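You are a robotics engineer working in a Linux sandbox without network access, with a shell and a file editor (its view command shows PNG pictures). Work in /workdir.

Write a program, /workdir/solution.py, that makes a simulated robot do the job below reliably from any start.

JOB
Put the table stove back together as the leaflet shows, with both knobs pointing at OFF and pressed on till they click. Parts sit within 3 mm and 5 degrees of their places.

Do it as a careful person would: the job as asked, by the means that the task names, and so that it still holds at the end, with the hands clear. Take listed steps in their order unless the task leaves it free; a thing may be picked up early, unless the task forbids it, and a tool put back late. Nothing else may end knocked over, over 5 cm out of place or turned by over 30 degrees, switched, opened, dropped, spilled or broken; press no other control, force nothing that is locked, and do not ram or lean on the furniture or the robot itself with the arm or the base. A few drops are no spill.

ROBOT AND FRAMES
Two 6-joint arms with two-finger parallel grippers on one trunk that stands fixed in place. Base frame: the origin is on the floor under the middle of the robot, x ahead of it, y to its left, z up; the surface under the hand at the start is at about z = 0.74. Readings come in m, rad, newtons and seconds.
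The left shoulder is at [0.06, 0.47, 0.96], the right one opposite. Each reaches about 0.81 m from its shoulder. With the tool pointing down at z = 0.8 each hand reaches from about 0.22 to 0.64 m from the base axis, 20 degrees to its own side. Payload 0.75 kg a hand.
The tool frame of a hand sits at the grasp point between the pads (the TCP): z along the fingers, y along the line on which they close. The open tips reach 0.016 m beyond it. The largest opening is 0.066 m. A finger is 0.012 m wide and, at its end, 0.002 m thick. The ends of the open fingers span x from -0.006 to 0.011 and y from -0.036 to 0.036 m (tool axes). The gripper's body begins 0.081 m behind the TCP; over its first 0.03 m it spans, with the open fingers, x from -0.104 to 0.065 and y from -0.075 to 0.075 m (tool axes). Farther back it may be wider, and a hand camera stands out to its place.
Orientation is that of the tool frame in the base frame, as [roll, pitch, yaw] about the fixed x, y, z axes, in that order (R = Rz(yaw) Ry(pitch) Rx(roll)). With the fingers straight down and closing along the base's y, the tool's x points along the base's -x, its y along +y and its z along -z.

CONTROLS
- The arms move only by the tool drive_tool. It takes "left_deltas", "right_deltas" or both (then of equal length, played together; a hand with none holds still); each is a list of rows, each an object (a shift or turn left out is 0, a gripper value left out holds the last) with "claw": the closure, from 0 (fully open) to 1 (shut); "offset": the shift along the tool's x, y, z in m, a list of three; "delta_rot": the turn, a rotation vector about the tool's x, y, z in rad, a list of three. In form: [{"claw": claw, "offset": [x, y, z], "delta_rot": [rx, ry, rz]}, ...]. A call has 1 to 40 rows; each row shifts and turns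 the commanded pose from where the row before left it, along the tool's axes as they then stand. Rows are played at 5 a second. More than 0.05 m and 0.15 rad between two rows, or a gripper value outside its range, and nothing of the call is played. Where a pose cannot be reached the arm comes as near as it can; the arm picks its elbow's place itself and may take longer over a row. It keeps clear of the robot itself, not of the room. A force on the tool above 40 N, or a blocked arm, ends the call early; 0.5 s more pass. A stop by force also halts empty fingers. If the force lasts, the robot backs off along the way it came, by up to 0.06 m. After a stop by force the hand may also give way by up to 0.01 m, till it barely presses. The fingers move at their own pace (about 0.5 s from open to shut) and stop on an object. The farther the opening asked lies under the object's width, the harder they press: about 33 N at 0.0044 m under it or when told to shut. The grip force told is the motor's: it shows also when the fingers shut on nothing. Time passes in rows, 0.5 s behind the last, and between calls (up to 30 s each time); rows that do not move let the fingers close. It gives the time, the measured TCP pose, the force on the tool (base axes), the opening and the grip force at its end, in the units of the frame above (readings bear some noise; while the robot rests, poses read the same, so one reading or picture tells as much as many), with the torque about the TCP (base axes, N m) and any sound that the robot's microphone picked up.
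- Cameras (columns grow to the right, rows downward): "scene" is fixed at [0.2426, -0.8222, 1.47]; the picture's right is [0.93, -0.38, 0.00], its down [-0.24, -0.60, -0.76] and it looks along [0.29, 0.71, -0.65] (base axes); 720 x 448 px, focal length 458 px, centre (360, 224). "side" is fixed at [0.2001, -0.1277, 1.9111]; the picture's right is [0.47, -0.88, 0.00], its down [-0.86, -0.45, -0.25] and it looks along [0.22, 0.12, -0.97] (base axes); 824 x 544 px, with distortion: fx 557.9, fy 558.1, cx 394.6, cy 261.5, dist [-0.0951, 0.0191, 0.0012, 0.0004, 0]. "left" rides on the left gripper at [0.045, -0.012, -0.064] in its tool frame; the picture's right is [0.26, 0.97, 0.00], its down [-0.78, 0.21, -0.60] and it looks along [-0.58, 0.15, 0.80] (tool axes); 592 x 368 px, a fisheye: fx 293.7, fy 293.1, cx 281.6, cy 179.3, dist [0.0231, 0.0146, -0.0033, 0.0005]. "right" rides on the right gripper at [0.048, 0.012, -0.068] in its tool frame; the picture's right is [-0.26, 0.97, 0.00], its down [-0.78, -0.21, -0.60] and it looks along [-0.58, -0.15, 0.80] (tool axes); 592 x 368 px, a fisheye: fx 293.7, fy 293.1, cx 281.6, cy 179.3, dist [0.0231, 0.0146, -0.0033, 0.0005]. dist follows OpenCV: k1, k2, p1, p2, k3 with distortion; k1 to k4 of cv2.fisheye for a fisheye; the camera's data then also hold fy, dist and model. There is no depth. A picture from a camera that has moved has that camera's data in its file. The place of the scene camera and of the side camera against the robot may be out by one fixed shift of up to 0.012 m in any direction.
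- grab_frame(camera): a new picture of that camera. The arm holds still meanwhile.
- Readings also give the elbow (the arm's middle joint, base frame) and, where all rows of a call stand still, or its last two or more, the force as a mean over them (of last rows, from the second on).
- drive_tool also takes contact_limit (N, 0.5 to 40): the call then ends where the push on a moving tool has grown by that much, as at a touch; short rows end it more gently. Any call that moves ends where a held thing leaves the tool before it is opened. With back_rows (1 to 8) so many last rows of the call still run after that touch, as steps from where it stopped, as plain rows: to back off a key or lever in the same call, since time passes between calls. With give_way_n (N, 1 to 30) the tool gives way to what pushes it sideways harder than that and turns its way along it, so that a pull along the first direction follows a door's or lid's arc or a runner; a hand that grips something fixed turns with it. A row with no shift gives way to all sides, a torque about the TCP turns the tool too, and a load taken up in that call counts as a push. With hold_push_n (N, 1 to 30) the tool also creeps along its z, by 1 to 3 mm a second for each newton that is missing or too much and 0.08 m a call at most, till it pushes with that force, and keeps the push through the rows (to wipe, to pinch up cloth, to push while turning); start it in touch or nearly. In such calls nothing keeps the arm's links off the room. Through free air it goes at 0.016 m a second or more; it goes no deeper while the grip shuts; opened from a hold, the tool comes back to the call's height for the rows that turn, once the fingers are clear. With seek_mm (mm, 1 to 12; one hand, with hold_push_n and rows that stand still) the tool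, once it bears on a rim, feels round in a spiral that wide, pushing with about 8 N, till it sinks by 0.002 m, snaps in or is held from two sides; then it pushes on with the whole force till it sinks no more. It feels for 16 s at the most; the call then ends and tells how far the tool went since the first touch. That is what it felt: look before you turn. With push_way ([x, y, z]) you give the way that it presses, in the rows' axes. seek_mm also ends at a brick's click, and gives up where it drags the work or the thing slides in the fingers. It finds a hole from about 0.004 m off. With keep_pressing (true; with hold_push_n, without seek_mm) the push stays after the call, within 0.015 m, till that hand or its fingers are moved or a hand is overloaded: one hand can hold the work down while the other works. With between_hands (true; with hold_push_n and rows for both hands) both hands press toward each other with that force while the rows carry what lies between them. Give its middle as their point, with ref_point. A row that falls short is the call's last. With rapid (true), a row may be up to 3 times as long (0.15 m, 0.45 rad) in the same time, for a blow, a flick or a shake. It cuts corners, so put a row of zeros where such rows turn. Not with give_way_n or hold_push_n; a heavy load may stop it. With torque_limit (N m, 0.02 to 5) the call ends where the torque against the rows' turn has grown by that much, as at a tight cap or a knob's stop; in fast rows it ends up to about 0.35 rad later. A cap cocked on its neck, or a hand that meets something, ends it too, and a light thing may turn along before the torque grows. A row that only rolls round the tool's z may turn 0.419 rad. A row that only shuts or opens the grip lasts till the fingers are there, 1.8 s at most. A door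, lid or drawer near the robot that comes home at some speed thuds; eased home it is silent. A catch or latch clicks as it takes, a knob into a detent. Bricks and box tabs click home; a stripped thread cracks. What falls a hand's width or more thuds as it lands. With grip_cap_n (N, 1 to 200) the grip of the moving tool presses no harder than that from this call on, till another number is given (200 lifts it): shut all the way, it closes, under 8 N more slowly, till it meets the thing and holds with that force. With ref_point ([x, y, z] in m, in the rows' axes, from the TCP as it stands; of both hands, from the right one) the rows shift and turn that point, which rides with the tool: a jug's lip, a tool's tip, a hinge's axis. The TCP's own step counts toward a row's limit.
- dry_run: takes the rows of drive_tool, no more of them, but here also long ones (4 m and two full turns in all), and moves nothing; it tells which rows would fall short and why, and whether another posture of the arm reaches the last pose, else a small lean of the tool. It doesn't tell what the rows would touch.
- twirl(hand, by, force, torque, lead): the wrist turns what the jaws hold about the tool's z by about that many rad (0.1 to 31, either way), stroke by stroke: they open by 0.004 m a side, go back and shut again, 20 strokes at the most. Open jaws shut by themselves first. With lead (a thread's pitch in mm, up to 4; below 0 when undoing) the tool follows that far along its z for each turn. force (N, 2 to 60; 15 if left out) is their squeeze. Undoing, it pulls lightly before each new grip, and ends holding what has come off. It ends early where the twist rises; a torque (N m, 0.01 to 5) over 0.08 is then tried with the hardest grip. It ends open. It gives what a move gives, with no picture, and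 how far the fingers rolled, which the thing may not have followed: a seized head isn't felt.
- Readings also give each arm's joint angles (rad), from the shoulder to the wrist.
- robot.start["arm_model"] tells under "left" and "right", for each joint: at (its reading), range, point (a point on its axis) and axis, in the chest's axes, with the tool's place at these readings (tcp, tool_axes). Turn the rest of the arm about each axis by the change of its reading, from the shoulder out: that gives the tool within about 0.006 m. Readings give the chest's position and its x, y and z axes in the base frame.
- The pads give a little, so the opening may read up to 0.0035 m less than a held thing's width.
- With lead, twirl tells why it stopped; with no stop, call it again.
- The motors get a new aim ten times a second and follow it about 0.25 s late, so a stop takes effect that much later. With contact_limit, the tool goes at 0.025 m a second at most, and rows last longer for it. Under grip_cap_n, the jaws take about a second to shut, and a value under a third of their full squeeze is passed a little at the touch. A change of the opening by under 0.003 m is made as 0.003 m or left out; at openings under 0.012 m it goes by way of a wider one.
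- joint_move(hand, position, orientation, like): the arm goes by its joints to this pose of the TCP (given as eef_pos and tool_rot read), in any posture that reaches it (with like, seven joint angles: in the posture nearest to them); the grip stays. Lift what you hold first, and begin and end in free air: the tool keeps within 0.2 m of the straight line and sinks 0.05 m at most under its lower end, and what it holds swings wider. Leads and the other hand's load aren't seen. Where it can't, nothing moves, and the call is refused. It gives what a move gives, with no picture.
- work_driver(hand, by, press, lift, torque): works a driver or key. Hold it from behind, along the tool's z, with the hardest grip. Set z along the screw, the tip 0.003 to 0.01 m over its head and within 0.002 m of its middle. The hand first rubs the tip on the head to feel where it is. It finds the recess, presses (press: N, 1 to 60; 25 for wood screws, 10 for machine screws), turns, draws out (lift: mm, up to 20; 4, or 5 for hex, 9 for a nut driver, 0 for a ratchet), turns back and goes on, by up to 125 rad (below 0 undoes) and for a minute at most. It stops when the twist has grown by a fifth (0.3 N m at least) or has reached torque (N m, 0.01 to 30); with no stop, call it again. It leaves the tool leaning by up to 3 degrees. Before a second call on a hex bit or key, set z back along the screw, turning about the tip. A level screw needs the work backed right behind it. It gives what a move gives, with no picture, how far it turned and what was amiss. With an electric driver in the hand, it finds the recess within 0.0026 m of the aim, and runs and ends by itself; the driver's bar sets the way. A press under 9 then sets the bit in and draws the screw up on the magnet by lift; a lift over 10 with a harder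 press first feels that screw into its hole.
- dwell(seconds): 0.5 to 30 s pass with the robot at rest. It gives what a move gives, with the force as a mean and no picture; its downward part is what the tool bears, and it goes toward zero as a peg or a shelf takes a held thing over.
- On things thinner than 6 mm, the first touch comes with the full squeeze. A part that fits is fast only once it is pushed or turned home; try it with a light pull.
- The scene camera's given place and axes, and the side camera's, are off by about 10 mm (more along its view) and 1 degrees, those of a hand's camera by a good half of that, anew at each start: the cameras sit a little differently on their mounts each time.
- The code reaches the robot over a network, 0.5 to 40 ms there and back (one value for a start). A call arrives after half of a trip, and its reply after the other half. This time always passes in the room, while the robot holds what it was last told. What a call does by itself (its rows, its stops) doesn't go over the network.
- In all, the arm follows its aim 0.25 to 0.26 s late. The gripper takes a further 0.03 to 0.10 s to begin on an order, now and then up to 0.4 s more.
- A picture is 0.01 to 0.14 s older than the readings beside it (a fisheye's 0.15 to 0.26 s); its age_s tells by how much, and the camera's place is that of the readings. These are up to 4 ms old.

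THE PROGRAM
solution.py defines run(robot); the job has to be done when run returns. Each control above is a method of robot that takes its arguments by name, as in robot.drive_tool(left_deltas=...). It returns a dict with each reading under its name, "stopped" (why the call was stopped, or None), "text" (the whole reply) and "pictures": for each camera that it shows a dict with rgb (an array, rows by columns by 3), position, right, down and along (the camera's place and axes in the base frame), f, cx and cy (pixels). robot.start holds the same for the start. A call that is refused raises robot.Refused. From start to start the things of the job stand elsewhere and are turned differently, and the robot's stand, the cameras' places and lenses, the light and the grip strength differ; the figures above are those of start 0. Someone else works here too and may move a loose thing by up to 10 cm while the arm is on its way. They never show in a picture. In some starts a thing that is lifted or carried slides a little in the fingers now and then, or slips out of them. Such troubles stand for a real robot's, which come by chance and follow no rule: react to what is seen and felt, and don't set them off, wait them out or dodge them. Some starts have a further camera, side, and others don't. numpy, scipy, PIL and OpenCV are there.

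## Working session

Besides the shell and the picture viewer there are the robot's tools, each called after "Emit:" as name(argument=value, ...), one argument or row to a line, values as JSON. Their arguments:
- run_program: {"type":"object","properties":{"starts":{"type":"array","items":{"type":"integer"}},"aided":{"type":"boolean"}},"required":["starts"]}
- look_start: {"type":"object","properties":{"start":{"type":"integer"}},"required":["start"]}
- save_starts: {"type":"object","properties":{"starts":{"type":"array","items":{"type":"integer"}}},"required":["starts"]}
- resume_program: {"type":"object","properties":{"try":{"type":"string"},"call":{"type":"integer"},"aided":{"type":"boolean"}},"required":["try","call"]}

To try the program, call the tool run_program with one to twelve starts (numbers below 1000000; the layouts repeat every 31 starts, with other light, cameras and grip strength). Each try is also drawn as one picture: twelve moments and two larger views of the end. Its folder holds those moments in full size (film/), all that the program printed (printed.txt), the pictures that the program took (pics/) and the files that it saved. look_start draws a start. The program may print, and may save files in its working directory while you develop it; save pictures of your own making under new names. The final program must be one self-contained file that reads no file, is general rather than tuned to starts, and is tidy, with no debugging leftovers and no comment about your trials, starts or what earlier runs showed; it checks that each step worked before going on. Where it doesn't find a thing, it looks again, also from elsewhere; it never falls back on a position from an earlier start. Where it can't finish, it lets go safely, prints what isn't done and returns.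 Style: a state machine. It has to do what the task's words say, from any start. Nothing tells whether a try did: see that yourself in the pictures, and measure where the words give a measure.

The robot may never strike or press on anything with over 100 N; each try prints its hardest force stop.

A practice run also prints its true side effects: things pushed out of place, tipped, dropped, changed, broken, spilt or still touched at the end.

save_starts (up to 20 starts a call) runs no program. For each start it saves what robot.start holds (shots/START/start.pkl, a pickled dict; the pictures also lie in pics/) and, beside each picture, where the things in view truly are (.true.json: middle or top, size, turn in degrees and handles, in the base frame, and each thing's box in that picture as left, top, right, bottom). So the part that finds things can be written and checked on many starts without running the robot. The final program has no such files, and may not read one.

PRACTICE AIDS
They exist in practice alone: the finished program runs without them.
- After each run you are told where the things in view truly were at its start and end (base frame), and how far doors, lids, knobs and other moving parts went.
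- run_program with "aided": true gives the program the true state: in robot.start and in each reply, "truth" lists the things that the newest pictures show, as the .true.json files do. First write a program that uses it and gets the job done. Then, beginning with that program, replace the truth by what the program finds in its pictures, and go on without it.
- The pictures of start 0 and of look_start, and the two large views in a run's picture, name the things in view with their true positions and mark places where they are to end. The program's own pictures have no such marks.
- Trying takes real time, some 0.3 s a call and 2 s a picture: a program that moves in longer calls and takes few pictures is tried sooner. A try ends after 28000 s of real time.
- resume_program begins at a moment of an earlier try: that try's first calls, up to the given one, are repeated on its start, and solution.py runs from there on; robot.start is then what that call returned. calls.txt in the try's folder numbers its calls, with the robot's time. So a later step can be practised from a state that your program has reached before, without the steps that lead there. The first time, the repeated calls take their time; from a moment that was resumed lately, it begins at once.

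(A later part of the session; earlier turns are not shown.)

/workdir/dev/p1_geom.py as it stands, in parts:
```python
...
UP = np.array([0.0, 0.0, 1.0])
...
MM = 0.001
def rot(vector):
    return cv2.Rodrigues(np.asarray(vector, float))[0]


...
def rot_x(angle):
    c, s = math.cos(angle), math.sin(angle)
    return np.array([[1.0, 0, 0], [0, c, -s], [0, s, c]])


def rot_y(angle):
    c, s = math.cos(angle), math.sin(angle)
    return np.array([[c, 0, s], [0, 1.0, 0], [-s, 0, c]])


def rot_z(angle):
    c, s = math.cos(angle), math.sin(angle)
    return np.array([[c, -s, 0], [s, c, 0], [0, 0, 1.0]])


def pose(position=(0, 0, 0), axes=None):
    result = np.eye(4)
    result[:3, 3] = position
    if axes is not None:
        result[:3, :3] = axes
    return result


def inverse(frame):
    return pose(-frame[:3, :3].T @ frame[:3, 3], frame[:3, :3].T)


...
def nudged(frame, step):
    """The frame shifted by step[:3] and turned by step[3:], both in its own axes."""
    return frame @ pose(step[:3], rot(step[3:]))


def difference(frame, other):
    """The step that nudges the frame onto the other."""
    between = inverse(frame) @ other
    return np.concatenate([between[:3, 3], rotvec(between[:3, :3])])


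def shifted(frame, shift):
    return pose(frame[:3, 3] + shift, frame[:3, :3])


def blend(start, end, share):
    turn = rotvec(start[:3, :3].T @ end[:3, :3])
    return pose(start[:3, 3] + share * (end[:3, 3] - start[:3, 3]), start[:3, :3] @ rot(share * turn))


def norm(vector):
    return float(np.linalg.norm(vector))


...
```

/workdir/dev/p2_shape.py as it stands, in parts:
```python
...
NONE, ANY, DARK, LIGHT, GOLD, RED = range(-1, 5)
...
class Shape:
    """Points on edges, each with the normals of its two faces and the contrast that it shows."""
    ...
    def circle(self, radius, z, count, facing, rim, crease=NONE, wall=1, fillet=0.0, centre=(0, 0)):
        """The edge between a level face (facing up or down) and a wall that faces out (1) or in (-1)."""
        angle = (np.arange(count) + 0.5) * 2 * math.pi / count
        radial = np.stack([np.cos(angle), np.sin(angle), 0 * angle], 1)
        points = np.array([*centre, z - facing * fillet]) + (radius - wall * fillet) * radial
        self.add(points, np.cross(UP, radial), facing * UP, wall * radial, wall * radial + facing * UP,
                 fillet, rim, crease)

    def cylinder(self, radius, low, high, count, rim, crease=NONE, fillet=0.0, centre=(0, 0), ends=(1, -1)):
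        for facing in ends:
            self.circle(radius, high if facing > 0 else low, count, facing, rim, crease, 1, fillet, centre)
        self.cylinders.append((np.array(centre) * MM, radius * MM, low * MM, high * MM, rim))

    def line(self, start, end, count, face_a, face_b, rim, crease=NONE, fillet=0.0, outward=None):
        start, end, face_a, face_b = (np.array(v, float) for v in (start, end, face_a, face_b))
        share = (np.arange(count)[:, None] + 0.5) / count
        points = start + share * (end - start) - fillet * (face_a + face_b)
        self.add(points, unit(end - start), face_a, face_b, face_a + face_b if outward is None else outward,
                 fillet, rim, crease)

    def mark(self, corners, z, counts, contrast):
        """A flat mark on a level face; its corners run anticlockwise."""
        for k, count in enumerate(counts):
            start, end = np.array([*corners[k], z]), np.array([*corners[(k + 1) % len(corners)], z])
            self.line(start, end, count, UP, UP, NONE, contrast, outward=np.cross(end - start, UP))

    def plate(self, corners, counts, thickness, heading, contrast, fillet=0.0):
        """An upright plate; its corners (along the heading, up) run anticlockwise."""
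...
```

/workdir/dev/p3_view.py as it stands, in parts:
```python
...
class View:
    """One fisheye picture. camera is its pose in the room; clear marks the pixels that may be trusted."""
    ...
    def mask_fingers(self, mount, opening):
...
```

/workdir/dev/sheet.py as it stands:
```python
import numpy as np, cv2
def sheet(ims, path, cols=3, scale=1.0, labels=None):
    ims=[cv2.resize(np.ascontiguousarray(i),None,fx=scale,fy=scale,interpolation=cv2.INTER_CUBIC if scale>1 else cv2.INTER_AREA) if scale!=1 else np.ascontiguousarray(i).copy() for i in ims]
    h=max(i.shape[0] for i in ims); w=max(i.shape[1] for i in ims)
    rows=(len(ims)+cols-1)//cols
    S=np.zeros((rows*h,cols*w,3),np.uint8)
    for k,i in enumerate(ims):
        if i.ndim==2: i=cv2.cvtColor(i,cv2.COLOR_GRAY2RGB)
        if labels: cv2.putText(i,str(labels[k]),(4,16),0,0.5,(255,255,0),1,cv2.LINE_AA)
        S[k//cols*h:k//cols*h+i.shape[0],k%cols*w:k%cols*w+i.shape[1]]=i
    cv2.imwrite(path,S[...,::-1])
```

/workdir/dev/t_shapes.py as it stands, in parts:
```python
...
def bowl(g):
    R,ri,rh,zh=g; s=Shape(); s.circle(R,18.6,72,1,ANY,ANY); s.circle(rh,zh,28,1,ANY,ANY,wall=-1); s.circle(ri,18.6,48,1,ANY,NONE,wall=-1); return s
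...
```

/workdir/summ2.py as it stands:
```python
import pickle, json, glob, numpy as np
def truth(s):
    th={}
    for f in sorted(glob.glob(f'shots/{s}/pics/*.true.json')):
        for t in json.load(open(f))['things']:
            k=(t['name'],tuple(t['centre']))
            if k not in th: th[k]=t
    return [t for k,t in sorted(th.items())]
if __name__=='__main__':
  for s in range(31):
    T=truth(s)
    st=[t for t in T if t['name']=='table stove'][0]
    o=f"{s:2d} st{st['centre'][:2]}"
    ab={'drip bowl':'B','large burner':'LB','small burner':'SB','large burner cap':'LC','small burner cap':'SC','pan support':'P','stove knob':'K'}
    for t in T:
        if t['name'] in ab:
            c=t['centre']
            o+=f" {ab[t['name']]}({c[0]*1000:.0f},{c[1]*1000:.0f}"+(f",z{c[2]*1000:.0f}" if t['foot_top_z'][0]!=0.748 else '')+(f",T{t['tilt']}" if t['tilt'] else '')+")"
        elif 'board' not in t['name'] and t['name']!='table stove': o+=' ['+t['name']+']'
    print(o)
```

View /workdir/start0/pics/000_scene.png

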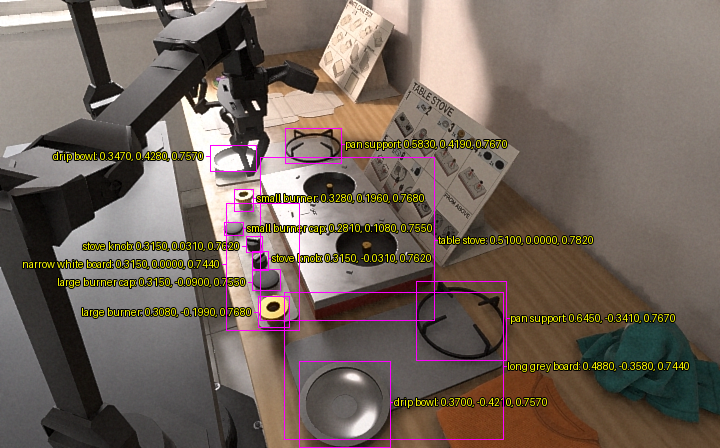

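View /workdir/start0/pics/000_side.png

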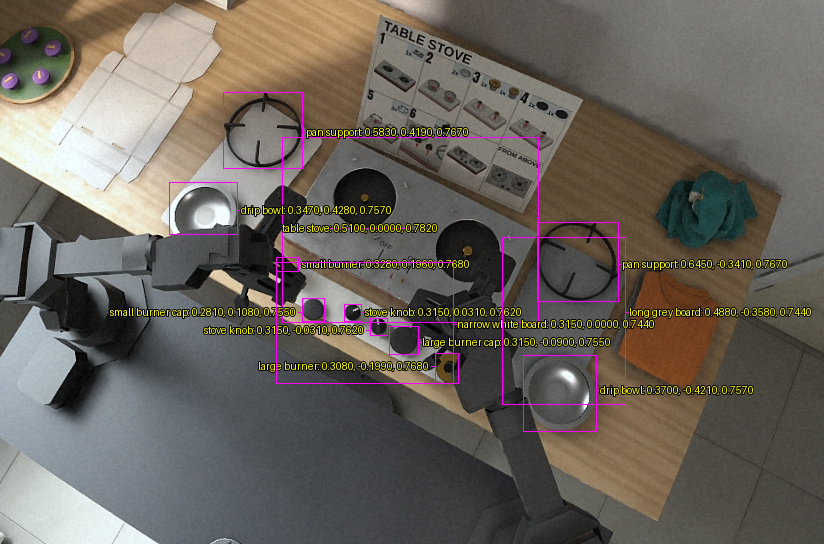

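```bash
cd /workdir; python summ2.py; python - <<'E'
import pickle,json
d=pickle.load(open('shots/1/start.pkl','rb'))
print([k for k in d]); print({k:(v if k!='rgb' else v.shape) for k,v in d['pictures']['left'].items()})
from summ2 import truth
for t in truth(1): print(t)
E
```

```text
 0 st[0.51, 0.0] B(347,428) B(370,-421) LB(308,-199) LC(315,-90) P(583,419) P(645,-341) SB(328,196) SC(281,108) K(315,-31) K(315,31)
 1 st[0.56, 0.0] B(364,400) B(410,-365) LB(391,-234,z763,T69) LC(371,-86) P(641,361) P(642,-352) SB(325,242,z760) SC(348,137) K(368,35) K(370,-27)
 2 st[0.61, -0.05] B(460,-415) B(479,446) LB(403,-298,z766,T55) LC(415,-140) P(648,-415) P(753,387,z765,T4) SB(407,186,z760,T79) SC(366,51,z751,T28) K(415,-81) K(415,-19)
 3 st[0.56, 0.0] B(398,449) B(410,-365) LB(368,-198) LC(365,-90) P(594,458) P(598,-365) SB(338,235,z760) SC(314,140,z751,T24) K(365,-31) K(365,31)
 4 st[0.551, -0.085] B(341,307) B(443,-479) LB(361,-284) LC(365,-190) P(627,313,z767,T5) P(631,-461) SB(359,109) SC(365,-10) K(365,-131) K(365,-69)
 5 st[0.56, 0.0] B(373,-428) B(405,395) LB(345,-237,z763,T69) LC(365,-90) P(598,-365) P(637,466,z766,T4) SB(361,196) SC(348,127) K(365,-31) K(365,31)
 6 st[0.51, 0.015] B(385,-374) B(388,378) LB(315,-173) LC(312,-93) P(572,-363) P(659,412,z765,T4) SB(312,241,z760,T79) SC(305,87) K(307,28) K(310,-34)
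 7 st[0.56, 0.0] B(372,-435) B(373,369) LB(340,-206) LC(418,-301) P(598,-365) P(653,408,z766,T5) SB(333,182) SC(341,94) K(365,-31) K(365,31)
 8 st[0.56, 0.0] B(362,-377) B(372,465) LB(378,-240,z765,T57) LC(365,-90) P(598,-365) P(601,399) SB(333,178) SC(373,98) K(365,-31) K(365,31)
 9 st[0.559, 0.003] B(407,428) B(410,-365) LB(365,-238,z760) LC(352,-87) P(598,-365) P(652,490,z765,T4) SB(321,239,z760) SC(341,130) K(356,-28) K(360,34)
10 st[0.66, -0.1] B(478,-535) B(528,289) LB(453,-301) LC(519,-402) P(698,-465) P(742,374,z766,T5) SB(430,135,z760) SC(431,20) K(465,-131) K(465,-69)
11 st[0.56, 0.0] B(359,-413) B(394,447) LB(354,-195) LC(364,-83) P(598,-365) P(626,474) SB(342,253,z760,T79) SC(366,97) K(365,-24) K(366,38)
12 st[0.56, 0.0] B(364,-346) B(446,376) LB(365,-200) LC(365,-90) P(598,-365) P(704,410,z766,T5) SB(381,194) SC(376,105) K(365,-31) K(365,31)
13 st[0.56, 0.0] B(371,-377) B(402,391) LB(338,-186) LC(353,-84) P(598,-365) P(606,478,z767,T5) SB(358,215) SC(355,96) K(354,-25) K(354,37)
14 st[0.56, 0.0] B(407,466) B(410,-365) LB(352,-246,z766,T55) LC(365,-90) P(598,-365) P(687,432,z765,T4) SB(320,227,z760) SC(333,138) K(365,-31) K(365,31)
15 st[0.61, 0.05] B(460,-315) B(463,431) LB(406,-141) LC(417,-45) P(648,-315) P(648,462) SB(355,292,z760,T80) SC(414,135) K(415,76) K(416,14)
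16 st[0.51, 0.06] B(337,441) B(343,-296) LB(296,-135) LC(309,-34) P(530,-283) P(609,478,z766,T5) SB(313,259) SC(293,182) K(307,87) K(308,25)
17 st[0.556, -0.048] B(389,340) B(410,-415) LB(333,-220) LC(365,-140) P(598,-415) P(647,364) SB(311,170,z764,T17) SC(373,55) K(365,-81) K(365,-19)
18 st[0.61, -0.05] B(416,-503) B(442,383) LB(390,-280,z760) LC(392,-134) P(648,-415) P(720,423,z765,T4) SB(378,155) SC(394,46) K(393,-75) K(393,-13)
19 st[0.56, 0.0] B(410,-365) B(419,432) LB(325,-236,z760) LC(349,-153) P(598,-365) P(644,419,z766,T5) SB(358,166) SC(360,86) K(361,27) K(363,-35)
20 st[0.56, -0.1] B(359,-530) B(418,277) LB(364,-327,z760) LC(354,-189) P(561,-442) P(666,384,z765,T4) SB(385,149,z764,T15) SC(358,-9) K(355,-130) K(357,-68)
21 st[0.56, 0.0] B(410,-365) B(459,364) LB(330,-176) LC(366,-84) P(598,-365) P(678,435,z765,T4) SB(335,236,z760) SC(363,96) K(364,37) K(365,-25)
22 st[0.51, 0.1] B(328,-333) B(383,531) LB(317,-143,z765,T54) LC(311,11) P(590,-242) P(598,545,z766,T5) SB(314,291) SC(304,191) K(306,132) K(309,70)
23 st[0.56, 0.05] B(380,441) B(410,-315) LB(363,-192,z765,T57) LC(365,-40) P(598,-315) P(681,473,z766,T5) SB(307,238,z764,T16) SC(342,154) K(365,19) K(365,81)
24 st[0.51, -0.05] B(360,-415) B(390,338) LB(288,-247) LC(315,-140) P(548,-415) P(618,371) SB(289,146) SC(315,40) K(315,-81) K(315,-19)
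25 st[0.56, 0.0] B(359,-434) B(416,390) LB(338,-238,z764,T59) LC(356,-110) P(598,-365) P(668,444,z765,T4) SB(346,153) SC(365,90) K(365,-31) K(365,31)
26 st[0.51, 0.0] B(347,430) B(360,-365) LB(323,-240,z760) LC(295,-138) P(548,-365) P(640,411) SB(308,247,z762,T70) SC(316,93) K(310,-28) K(313,34)
27 st[0.56, 0.0] B(378,-435) B(387,397) LB(368,-190) LC(357,-93) P(598,-365) P(650,383) SB(379,247,z760) SC(363,87) K(359,-34) K(361,28)
28 st[0.51, 0.05] B(350,448) B(360,-315) LB(298,-142) LC(321,-46) P(548,-315) P(610,497) SB(296,205) SC(315,134) K(317,75) K(319,13)
29 st[0.56, 0.0] B(362,-371) B(393,376) LB(366,-226,z760) LC(367,-142) P(598,-365) P(700,396,z765,T4) SB(321,253,z760,T79) SC(362,116) K(361,-28) K(364,33)
30 st[0.56, 0.0] B(410,-365) B(426,478) LB(331,-201) LC(365,-94) P(598,-365) P(664,397) SB(372,205) SC(368,86) K(366,-35) K(367,27)
['stopped', 'text', 'time', 'left_eef_pos', 'left_tool_rot', 'left_contact_force', 'left_moment', 'left_grip_width', 'left_gripper_force', 'left_joint angles', 'left_elbow', 'right_eef_pos', 'right_tool_rot', 'right_contact_force', 'right_moment', 'right_grip_width', 'right_gripper_force', 'right_joint angles', 'right_elbow', 'chest position', 'chest axes', 'pictures', 'arm_model']
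{'position': array([0.2736, 0.1387, 1.0796]), 'right': array([-0.2544,  0.9669,  0.0192]), 'down': array([0.785 , 0.1949, 0.5881]), 'along': array([ 0.5649,  0.1647, -0.8086]), 'f': 293.7, 'cx': 281.6, 'cy': 179.3, 'fy': 293.1, 'dist': array([ 0.0231,  0.0146, -0.0033,  0.0005]), 'model': 'fisheye', 'age_s': 0.214, 'rgb': (368, 592, 3)}
{'name': 'drip bowl', 'centre': [0.364, 0.4, 0.757], 'size': [0.15, 0.15, 0.019], 'yaw': -98.0, 'tilt': 0, 'foot_top_z': [0.748, 0.767], 'box': [391, 54, 495, 167]}
{'name': 'drip bowl', 'centre': [0.41, -0.365, 0.757], 'size': [0.15, 0.15, 0.019], 'yaw': -90.0, 'tilt': 0, 'foot_top_z': [0.748, 0.767], 'box': [-64, 40, -17, 117]}
{'name': 'large burner', 'centre': [0.391, -0.234, 0.763], 'size': [0.058, 0.058, 0.041], 'yaw': -135.0, 'tilt': 69, 'foot_top_z': [0.717, 0.808], 'box': [-39, 58, 10, 114]}
{'name': 'large burner cap', 'centre': [0.371, -0.086, 0.755], 'size': [0.058, 0.058, 0.014], 'yaw': -89.0, 'tilt': 0, 'foot_top_z': [0.748, 0.762], 'box': [45, 39, 94, 95]}
{'name': 'long grey board', 'centre': [0.51, -0.365, 0.744], 'size': [0.195, 0.365, 0.008], 'yaw': -90.0, 'tilt': 0, 'foot_top_z': [0.74, 0.748], 'box': [-67, 5, 32, 223]}
{'name': 'long white board', 'centre': [0.508, 0.381, 0.744], 'size': [0.195, 0.365, 0.008], 'yaw': -88.0, 'tilt': 0, 'foot_top_z': [0.74, 0.748], 'box': [312, 65, 460, 274]}
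{'name': 'narrow white board', 'centre': [0.369, 0.004, 0.744], 'size': [0.42, 0.08, 0.008], 'yaw': -89.0, 'tilt': 0, 'foot_top_z': [0.74, 0.748], 'box': [-8, -5, 318, 132]}
{'name': 'pan support', 'centre': [0.641, 0.361, 0.767], 'size': [0.174, 0.174, 0.038], 'yaw': 2.0, 'tilt': 0, 'foot_top_z': [0.748, 0.786], 'box': [305, 217, 395, 297]}
{'name': 'pan support', 'centre': [0.642, -0.352, 0.767], 'size': [0.174, 0.174, 0.038], 'yaw': -91.0, 'tilt': 0, 'foot_top_z': [0.748, 0.786], 'box': [-11, 216, 19, 248]}
{'name': 'small burner', 'centre': [0.325, 0.242, 0.76], 'size': [0.046, 0.046, 0.041], 'yaw': 127.0, 'tilt': 0, 'foot_top_z': [0.74, 0.781], 'box': [325, 38, 372, 85]}
{'name': 'small burner cap', 'centre': [0.348, 0.137, 0.755], 'size': [0.046, 0.046, 0.014], 'yaw': -19.0, 'tilt': 0, 'foot_top_z': [0.748, 0.762], 'box': [225, 40, 268, 82]}
{'name': 'stove knob', 'centre': [0.368, 0.035, 0.762], 'size': [0.034, 0.034, 0.029], 'yaw': -124.0, 'tilt': 0, 'foot_top_z': [0.748, 0.777], 'box': [139, 52, 175, 87]}
{'name': 'stove knob', 'centre': [0.37, -0.027, 0.762], 'size': [0.034, 0.034, 0.029], 'yaw': -54.0, 'tilt': 0, 'foot_top_z': [0.748, 0.777], 'box': [90, 50, 127, 86]}
{'name': 'table stove', 'centre': [0.56, 0.0, 0.782], 'size': [0.47, 0.26, 0.084], 'yaw': -90.0, 'tilt': 0, 'foot_top_z': [0.74, 0.824], 'box': [-11, 79, 322, 293]}
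```

```bash
cd /workdir/dev; python - <<'E'
import pickle,numpy as np,cv2
from sheet import sheet
L=pickle.load(open('../runs/004_start0/log.pkl','rb'))
for i,l in enumerate(L): print(i,l['tag'],l['hand'],np.round(l['p'],3),l['w'])
sheet([L[i]['pic']['rgb'] for i in (13,14,15,16)],'../pics/z.png',2,1.4)
E
```

```text
0 front right [ 0.274 -0.12   0.935] 0.066
1 lb right [ 0.283 -0.194  0.837] 0.066
2 lb2 right [ 0.263 -0.199  0.82 ] 0.066
3 lc right [ 0.278 -0.101  0.823] 0.066
4 k right [ 0.303 -0.033  0.811] 0.066
5 k2 right [ 0.282 -0.032  0.794] 0.066
6 up right [ 0.278 -0.034  0.888] 0.066
7 sp right [ 0.4   -0.032  0.87 ] 0.066
8 sp2 right [ 0.418 -0.03   0.85 ] 0.066
9 sp3 right [ 0.401 -0.032  0.85 ] 0.066
10 w right [ 0.461 -0.117  0.9  ] 0.066
11 w2 right [ 0.499 -0.114  0.86 ] 0.066
12 w3 right [ 0.478 -0.137  0.872] 0.066
13 st right [ 0.381 -0.083  1.019] 0.066
14 b right [ 0.31  -0.416  0.898] 0.066
15 b2 right [ 0.312 -0.416  0.814] 0.066
16 b3 right [ 0.29  -0.419  0.811] 0.066
17 p right [ 0.561 -0.336  0.868] 0.066
18 p2 right [ 0.566 -0.339  0.786] 0.066
19 p3 right [ 0.538 -0.34   0.793] 0.066
20 up right [ 0.33  -0.343  0.989] 0.066
21 sb left [0.299 0.203 0.901] 0.066
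22 sb left [0.304 0.198 0.835] 0.066
23 sb2 left [0.282 0.2   0.819] 0.066
24 sc left [0.248 0.112 0.822] 0.066
25 up left [0.297 0.113 0.941] 0.066
26 w left [0.469 0.117 0.892] 0.066
27 leaf left [0.58  0.054 0.955] 0.066
28 up left [0.404 0.1   0.993] 0.066
29 grip0.25 left [0.403 0.1   0.992] 0.0502
30 grip0.5 left [0.403 0.1   0.993] 0.033
31 grip0.75 left [0.403 0.1   0.993] 0.0172
32 grip1 left [0.402 0.1   0.993] 0.0
```

View /workdir/pics/z.png

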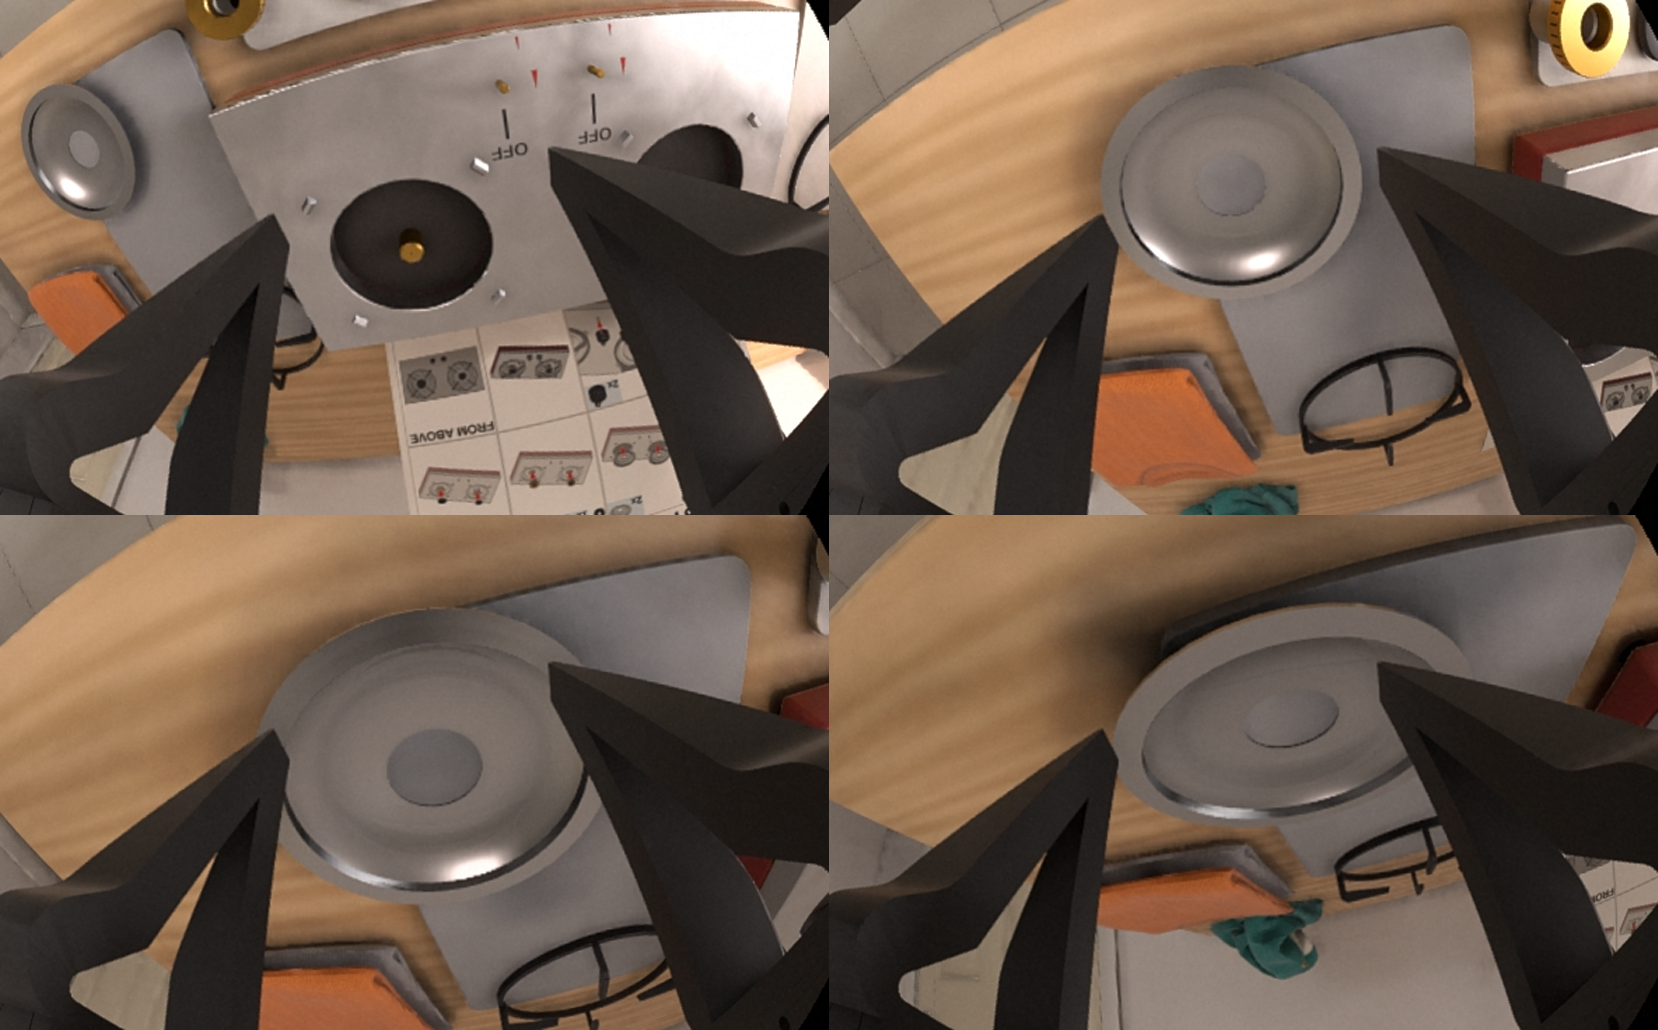

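```bash
cd /workdir; python - <<'E'
import pickle,numpy as np
np.set_printoptions(suppress=True,precision=4,linewidth=170)
for s in (0,1,5,10,22,30):
    d=pickle.load(open(f'shots/{s}/start.pkl','rb'))
    print(s,d['left_eef_pos'],d['right_eef_pos'],d['left_tool_rot'],d['chest position'],d['arm_model']['left'][0] if isinstance(d['arm_model']['left'],list) else d['arm_model']['left']['joints'][1] if 'joints' in d['arm_model']['left'] else list(d['arm_model']['left']))
print(d['arm_model']['left'])
E
```

```text
0 [0.2596, 0.1298, 1.0831] [0.3145, -0.1621, 1.103] [3.124, -0.01, 3.14] [0.0001, -0.0001, 0.9601] ['at', 'range', 'point', 'axis', 'slides', 'tcp', 'tool_axes']
1 [0.3202, 0.1513, 1.0113] [0.3313, -0.1214, 0.9815] [3.126, -0.014, 3.14] [-0.0001, -0.0002, 0.96] ['at', 'range', 'point', 'axis', 'slides', 'tcp', 'tool_axes']
5 [0.3322, 0.1215, 0.9809] [0.2756, -0.0867, 1.0571] [3.122, -0.014, 3.138] [0.0001, -0.0001, 0.9598] ['at', 'range', 'point', 'axis', 'slides', 'tcp', 'tool_axes']
10 [0.2855, 0.0459, 1.052] [0.3589, -0.2122, 1.0343] [3.119, -0.011, 3.136] [-0.0002, 0.0002, 0.96] ['at', 'range', 'point', 'axis', 'slides', 'tcp', 'tool_axes']
22 [0.3812, 0.3267, 1.0603] [0.2866, -0.0288, 1.0607] [3.135, -0.017, 3.14] [-0.0001, 0.0, 0.9601] ['at', 'range', 'point', 'axis', 'slides', 'tcp', 'tool_axes']
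30 [0.3118, 0.1678, 1.0857] [0.3715, -0.19, 1.0215] [3.124, -0.014, 3.14] [-0.0001, -0.0002, 0.9602] ['at', 'range', 'point', 'axis', 'slides', 'tcp', 'tool_axes']
{'at': [0.87581, 0.13718, 0.0, 1.31214, 0.0007, 1.71479, 0.87249], 'range': [[-3.05433, 3.05433], [-1.81514, 1.22173], [0.0, 0.0], [0.03491, 3.10669], [-3.05433, 3.05433], [-1.8326, 2.19911], [-3.05433, 3.05433]], 'point': [[0.06, 0.47, -0.048], [0.06, 0.47, 0.0], [0.06, 0.47, 0.0], [0.124, 0.3932, 0.289], [0.2512, 0.2407, 0.3133], [0.3147, 0.1645, 0.3254], [0.3132, 0.1662, 0.2207]], 'axis': [[0.0, 0.0, -1.0], [0.7681, 0.6404, 0.0], [0.0, 0.0, 0.0], [0.7681, 0.6404, 0.0], [-0.6356, 0.7624, -0.1213], [0.7681, 0.6403, -0.0007], [0.0149, -0.0167, 0.9998]], 'slides': [False, False, False, False, False, False, False], 'tcp': [0.3118, 0.1678, 0.1257], 'tool_axes': [[-0.9999, 0.0025, 0.0141], [0.0028, 0.9999, 0.0167], [-0.0141, 0.0167, -0.9998]]}
```

```bash
cd /workdir/dev; cat > p4_things.py <<'E'


# ---------------------------------------------------------------------------
# The stove and its parts. The stove's frame lies in the middle of its top,
# x pointing to OFF; a part's frame lies in the middle of its foot.
# ---------------------------------------------------------------------------

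TABLE_Z, BOARD_Z, STOVE_Z = 0.740, 0.748, 0.808
WELLS = {'left': (25.2, 122.4), 'right': (25.2, -122.4)}
SPINDLES = {'left': (-96.8, 33.1), 'right': (-96.8, -33.1)}
JET_RADII = {'left': 7.3, 'right': 9.4}


def stove_shape(filled=()):
    """filled names the sides whose well has got its bowl."""
    shape = Shape()
    shape.mark([(-130, -235), (130, -235), (130, 235), (-130, 235)], 0, (14, 24, 14, 24), ANY)
    for side, (x, y) in SPINDLES.items():
        shape.mark([(-78, y - 1.2), (-55.4, y - 1.2), (-55.4, y + 1.2), (-78, y + 1.2)], 0, (5, 1, 5, 1), DARK)
        shape.cylinder(2.7, 0, 15.5, 6, GOLD, centre=(x, y), ends=(1,))
        shape.cylinder(JET_RADII[side], -10, 2.4, 10, GOLD, centre=WELLS[side], ends=(1,))
        if side not in filled:
            shape.circle(66.55, -0.45, 48, 1, DARK, DARK, centre=WELLS[side])
    return shape


def bowl_shape():
    shape = Shape()
    shape.circle(75, 18.6, 72, 1, ANY, ANY)
    shape.circle(63.1, 18.6, 56, 1, ANY, ANY, wall=-1)
    shape.circle(21, 2, 24, 1, ANY, ANY, wall=-1)
    return shape


def burner_shape(radius):
    shape = Shape()
    shape.cylinder(radius, 30, 41, 40, GOLD, fillet=0.2)
    shape.cylinder(17, 0, 30, 24, ANY, ends=(-1,), fillet=1)
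    shape.circle(13.45, 41, 20, 1, ANY, wall=-1)
    return shape


def cap_shape(radius):
    shape = Shape()
    shape.cylinder(radius, 6.5, 14, 48, DARK, fillet=2)
    return shape


def support_shape():
    shape = Shape()
    for facing, z in ((1, 7.1), (-1, 0)):
        shape.circle(87, z, 56, facing, DARK)
        shape.circle(82.1, z, 56, facing, DARK, wall=-1)
    corners = [(37.4, 31.8), (80.9, 26), (80.9, 9), (86.8, 9), (86.8, 34), (83, 38), (37.4, 37)]
    for k in range(4):
        shape.plate(corners, (6, 3, 0, 4, 0, 7, 1), 4.7, k * math.pi / 2, DARK)
    return shape


def knob_shape():
    shape = Shape()
    shape.cylinder(17, 0, 18, 36, DARK, fillet=1.5)
    shape.mark([(2.4, -1.5), (14.6, -1.5), (14.6, 1.5), (2.4, 1.5)], 29, (6, 2, 6, 2), LIGHT)
    return shape
E
cat > p5_arm.py <<'E'


# ---------------------------------------------------------------------------
# The arms
# ---------------------------------------------------------------------------

SHOULDERS = {'left': np.array([0.06, 0.47, 0.96]), 'right': np.array([0.06, -0.47, 0.96])}
UPPER_ARM, FOREARM, HAND = np.array([0.06, 0.0, 0.3]), 0.3, 0.1997
FULL_OPENING = 0.066
JOINT_LOW = np.array([-2.9, -1.7, 0.3, -2.9, 0.12, -2.9])
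JOINT_HIGH = np.array([2.9, 1.17, 2.7, 2.9, 2.1, 2.9])
FRICTION_PLAY = np.array([9, 22, 8, 8, 4, 11]) * 0.001
JOINT_STEP = np.array([0.5, 0.6, 0.7, 1.5, 1.5, 3]) * 0.001
# Joint zeros, shift and tilt of the arm's foot, shift and turn of the hand: how far each may be out.
ERROR_SIZES = np.array([0.035] * 6 + [0.006] * 3 + [0.007] * 2 + [0.001] * 3 + [0.003] * 3)


def forward(joints):
    """The tool's pose, from the shoulder."""
    upper = rot_z(joints[0]) @ rot_y(joints[1])
    lower = upper @ rot_y(joints[2])
    axes = lower @ rot_z(joints[3]) @ rot_y(joints[4]) @ rot_z(joints[5])
    return pose(upper @ UPPER_ARM + FOREARM * lower[:, 2] + HAND * axes[:, 2], axes)


def backward(frames):
    """The joint angles for tool poses, from the shoulder. Out of reach, the elbow is straight."""
    axes = frames[..., :3, :3]
    x, y, z = np.moveaxis(frames[..., :3, 3] - HAND * axes[..., 2], -1, 0)
    upper, crook = norm(UPPER_ARM), math.atan2(UPPER_ARM[0], UPPER_ARM[2])
    bend = np.arccos(np.clip((x * x + y * y + z * z - upper ** 2 - FOREARM ** 2) / (2 * upper * FOREARM), -1, 1))
    rise = np.arctan2(np.hypot(x, y), z) - np.arctan2(FOREARM * np.sin(bend), upper + FOREARM * np.cos(bend))
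    turn, pitch = np.arctan2(y, x), rise + bend
    along = np.stack([np.cos(turn) * np.sin(pitch), np.sin(turn) * np.sin(pitch), np.cos(pitch)], -1)
    across = np.stack([-np.sin(turn), np.cos(turn), 0 * turn], -1)
    wrist = np.stack([np.cross(across, along), across, along], -2) @ axes
    return np.stack([turn, rise - crook, bend + crook, np.arctan2(wrist[..., 1, 2], wrist[..., 0, 2]),
                     np.arccos(np.clip(wrist[..., 2, 2], -1, 1)), np.arctan2(wrist[..., 2, 1], -wrist[..., 2, 0])], -1)


def tool_axes(heading, lean=0.0, roll=0.0):
    """Fingers down, leaning toward the heading, with the camera under the leaning hand."""
    return rot_z(heading) @ rot_y(-lean) @ rot_x(roll) @ np.diag([-1.0, 1.0, -1.0])


class Arm:
    """One arm. Its readings are corrected by the fitted errors, and its commands lead by the joints' friction."""

    def __init__(self, robot, name):
        self.robot, self.name = robot, name
        self.set_errors(np.zeros(len(ERROR_SIZES)))
        self.read(robot.start)
        self.command = self.joints.copy()
        self.leads = np.array([FRICTION_PLAY, -FRICTION_PLAY]) / 2
        told = forward(self.joints)
        camera = shifted(View(robot.start['pictures'][name]).camera, -SHOULDERS[name])
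        self.told_mount = self.mount = inverse(told) @ camera

    def set_errors(self, errors):
        self.errors = errors
        self.foot = pose(SHOULDERS[self.name] + errors[6:9], rot([*errors[9:11], 0]))
        self.hand = nudged(np.eye(4), errors[11:])

    def tool_at(self, joints):
        return self.foot @ forward(joints + self.errors[:6]) @ self.hand

    def joints_for(self, tools):
        return backward(inverse(self.foot) @ tools @ inverse(self.hand)) - self.errors[:6]

    def freedom(self, tools):
        """How far the joints stay from their limits, from a straight elbow and from a straight wrist."""
        joints = self.joints_for(tools)
        return np.minimum(joints - JOINT_LOW - np.maximum(-self.errors[:6], 0), JOINT_HIGH - joints).min(-1)

    @property
    def tool(self):
        return self.tool_at(self.joints)

    def read(self, reply):
        axes = Rotation.from_euler('xyz', reply[self.name + '_tool_rot']).as_matrix()
        self.joints = backward(pose(np.array(reply[self.name + '_eef_pos']) - SHOULDERS[self.name], axes))
        self.opening = reply[self.name + '_grip_width']
        self.squeeze = reply[self.name + '_gripper_force']
        self.force = np.array(reply[self.name + '_contact_force'])
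        self.reply = reply

    def drive(self, rows, **options):
        self.read(self.robot.drive_tool(**{self.name + '_deltas': rows}, **options))
        if self.reply['stopped']:
            self.command = self.joints.copy()
        return not self.reply['stopped']

    def follow(self, path, rest=0, learn=True, **options):
        """Passes through the joint angles of the path, one a row. Tells whether the arm went unhindered."""
        start, expected = self.joints, self.joints.copy()
        ways, rows, before = np.zeros(6), [], forward(self.command)
        for joints in path:
            moves = abs(joints - expected) > JOINT_STEP
            ways[moves] = np.sign(joints - expected)[moves]
            expected[moves] = joints[moves]
            self.command[moves] = (joints + np.where(ways > 0, *self.leads))[moves]
            step = difference(before, forward(self.command))
            pieces = int(max(norm(step[:3]) / 0.049, norm(step[3:]) / 0.149)) + 1
            for k in range(pieces):
                rows.append({'offset': (rot(-step[3:] * k / pieces) @ step[:3] / pieces).tolist(),
                             'delta_rot': (step[3:] / pieces).tolist()})
            before = forward(self.command)
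        rows += [{'offset': [0, 0, 0]}] * rest
        if not all(self.drive(rows[first:first + 40], **options) for first in range(0, len(rows), 40)):
            return False
        if learn:
            lead, far = self.command - self.joints, abs(self.joints - start) > 0.02
            rising = np.where(ways > 0, lead, np.where(far, lead + FRICTION_PLAY, self.leads[0]))
            falling = np.where(ways < 0, lead, np.where(far, lead - FRICTION_PLAY, self.leads[1]))
            self.leads = np.where(ways != 0, [rising, falling], self.leads)
        return True

    def sweep(self, joints, **options):
        """Goes to the joint angles by the joints, with a soft start and a soft end."""
        start = self.joints
        tools = [forward(start + share * (joints - start)) for share in np.linspace(0, 1, 9)]
        steps = np.array([difference(a, b) for a, b in zip(tools, tools[1:])])
        count = 2 + int(8 * max(np.linalg.norm(steps[:, :3], axis=1).max() / 0.028,
                                np.linalg.norm(steps[:, 3:], axis=1).max() / 0.09, abs(joints - start).max() / 0.8))
        shares = (1 - np.cos(np.linspace(0, math.pi, count + 1)[1:])) / 2
        return self.follow(start + shares[:, None] * (joints - start), rest=1, **options)

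    def glide(self, target, pace=0.012, **options):
        """Goes to the pose in a straight line."""
        start = self.tool
        step = difference(start, target)
        count = 1 + int(max(norm(step[:3]), norm(step[3:]) * 0.2) / pace)
        return self.follow([self.joints_for(blend(start, target, (k + 1) / count)) for k in range(count)], **options)

    def miss(self, target):
        step = difference(self.tool, target)
        return max(norm(step[:3]), norm(step[3:]) * 0.08)

    def settle(self, target, within=0.5 * MM, tries=6):
        """Corrects the pose in free air until it is that close."""
        for _ in range(tries):
            if self.miss(target) < within or not self.glide(target):
                break
        return self.miss(target) < within

    def grip(self, opening, **options):
        return self.drive([{'claw': min(max(1 - opening / FULL_OPENING, 0.0), 1.0)}], **options)

    def look(self):
        """A picture of the hand's camera, taken at rest."""
        self.read(self.robot.dwell(seconds=0.5))
        view = View(self.robot.grab_frame(camera=self.name)['pictures'][self.name])
        view.joints = backward(shifted(view.camera, -SHOULDERS[self.name]) @ inverse(self.told_mount))
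        view.opening = self.opening
        self.place_camera(view)
        view.mask_fingers(self.mount, self.opening)
        return view

    def place_camera(self, view):
        view.camera = self.tool_at(view.joints) @ self.mount
E
cat > ex4.py <<'E'
import pickle
def run(robot):
    np.set_printoptions(suppress=True,precision=1,linewidth=170)
    rng=np.random.default_rng(1)
    L,R=Arm(robot,'left'),Arm(robot,'right')
    L.sweep(L.joints_for(pose([0.3,0.45,1.05],tool_axes(0))))
    a=R; log=[]
    for n in range(14):
        while True:
            T=pose([rng.uniform(.3,.6),rng.uniform(-.35,0),rng.uniform(.92,.98)],tool_axes(rng.uniform(0,1.),rng.uniform(0,.5)))
            if a.freedom(T)>0.15 and a.freedom(shifted(T,-0.04*UP))>0.1: break
        a.sweep(a.joints_for(T)); m=[a.miss(T)*1000]
        for k in range(4): a.glide(T); m.append(a.miss(T)*1000); log.append((n,k,a.joints_for(T),a.joints,a.command.copy()))
        T2=shifted(T,-0.03*UP); a.glide(T2,0.008); m.append(a.miss(T2)*1000); d=(a.tool[:3,3]-T2[:3,3])*1000
        for k in range(2): a.glide(T2); m.append(a.miss(T2)*1000)
        T3=shifted(T2,rng.normal(0,0.0015,3))
        for k in range(3): a.glide(T3); m.append(a.miss(T3)*1000)
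        print(np.array(m),d,a.leads.ravel()*1000)
    pickle.dump(log,open('log.pkl','wb'))
E
cat > mk.sh <<'E'
#!/bin/bash
cd /workdir/dev; cat "$@" > ../solution.py; python -m py_compile ../solution.py
E
chmod +x mk.sh; ./mk.sh p1_geom.py p2_shape.py p3_view.py p4_things.py p5_arm.py ex4.py
```

```text
(no output)
```

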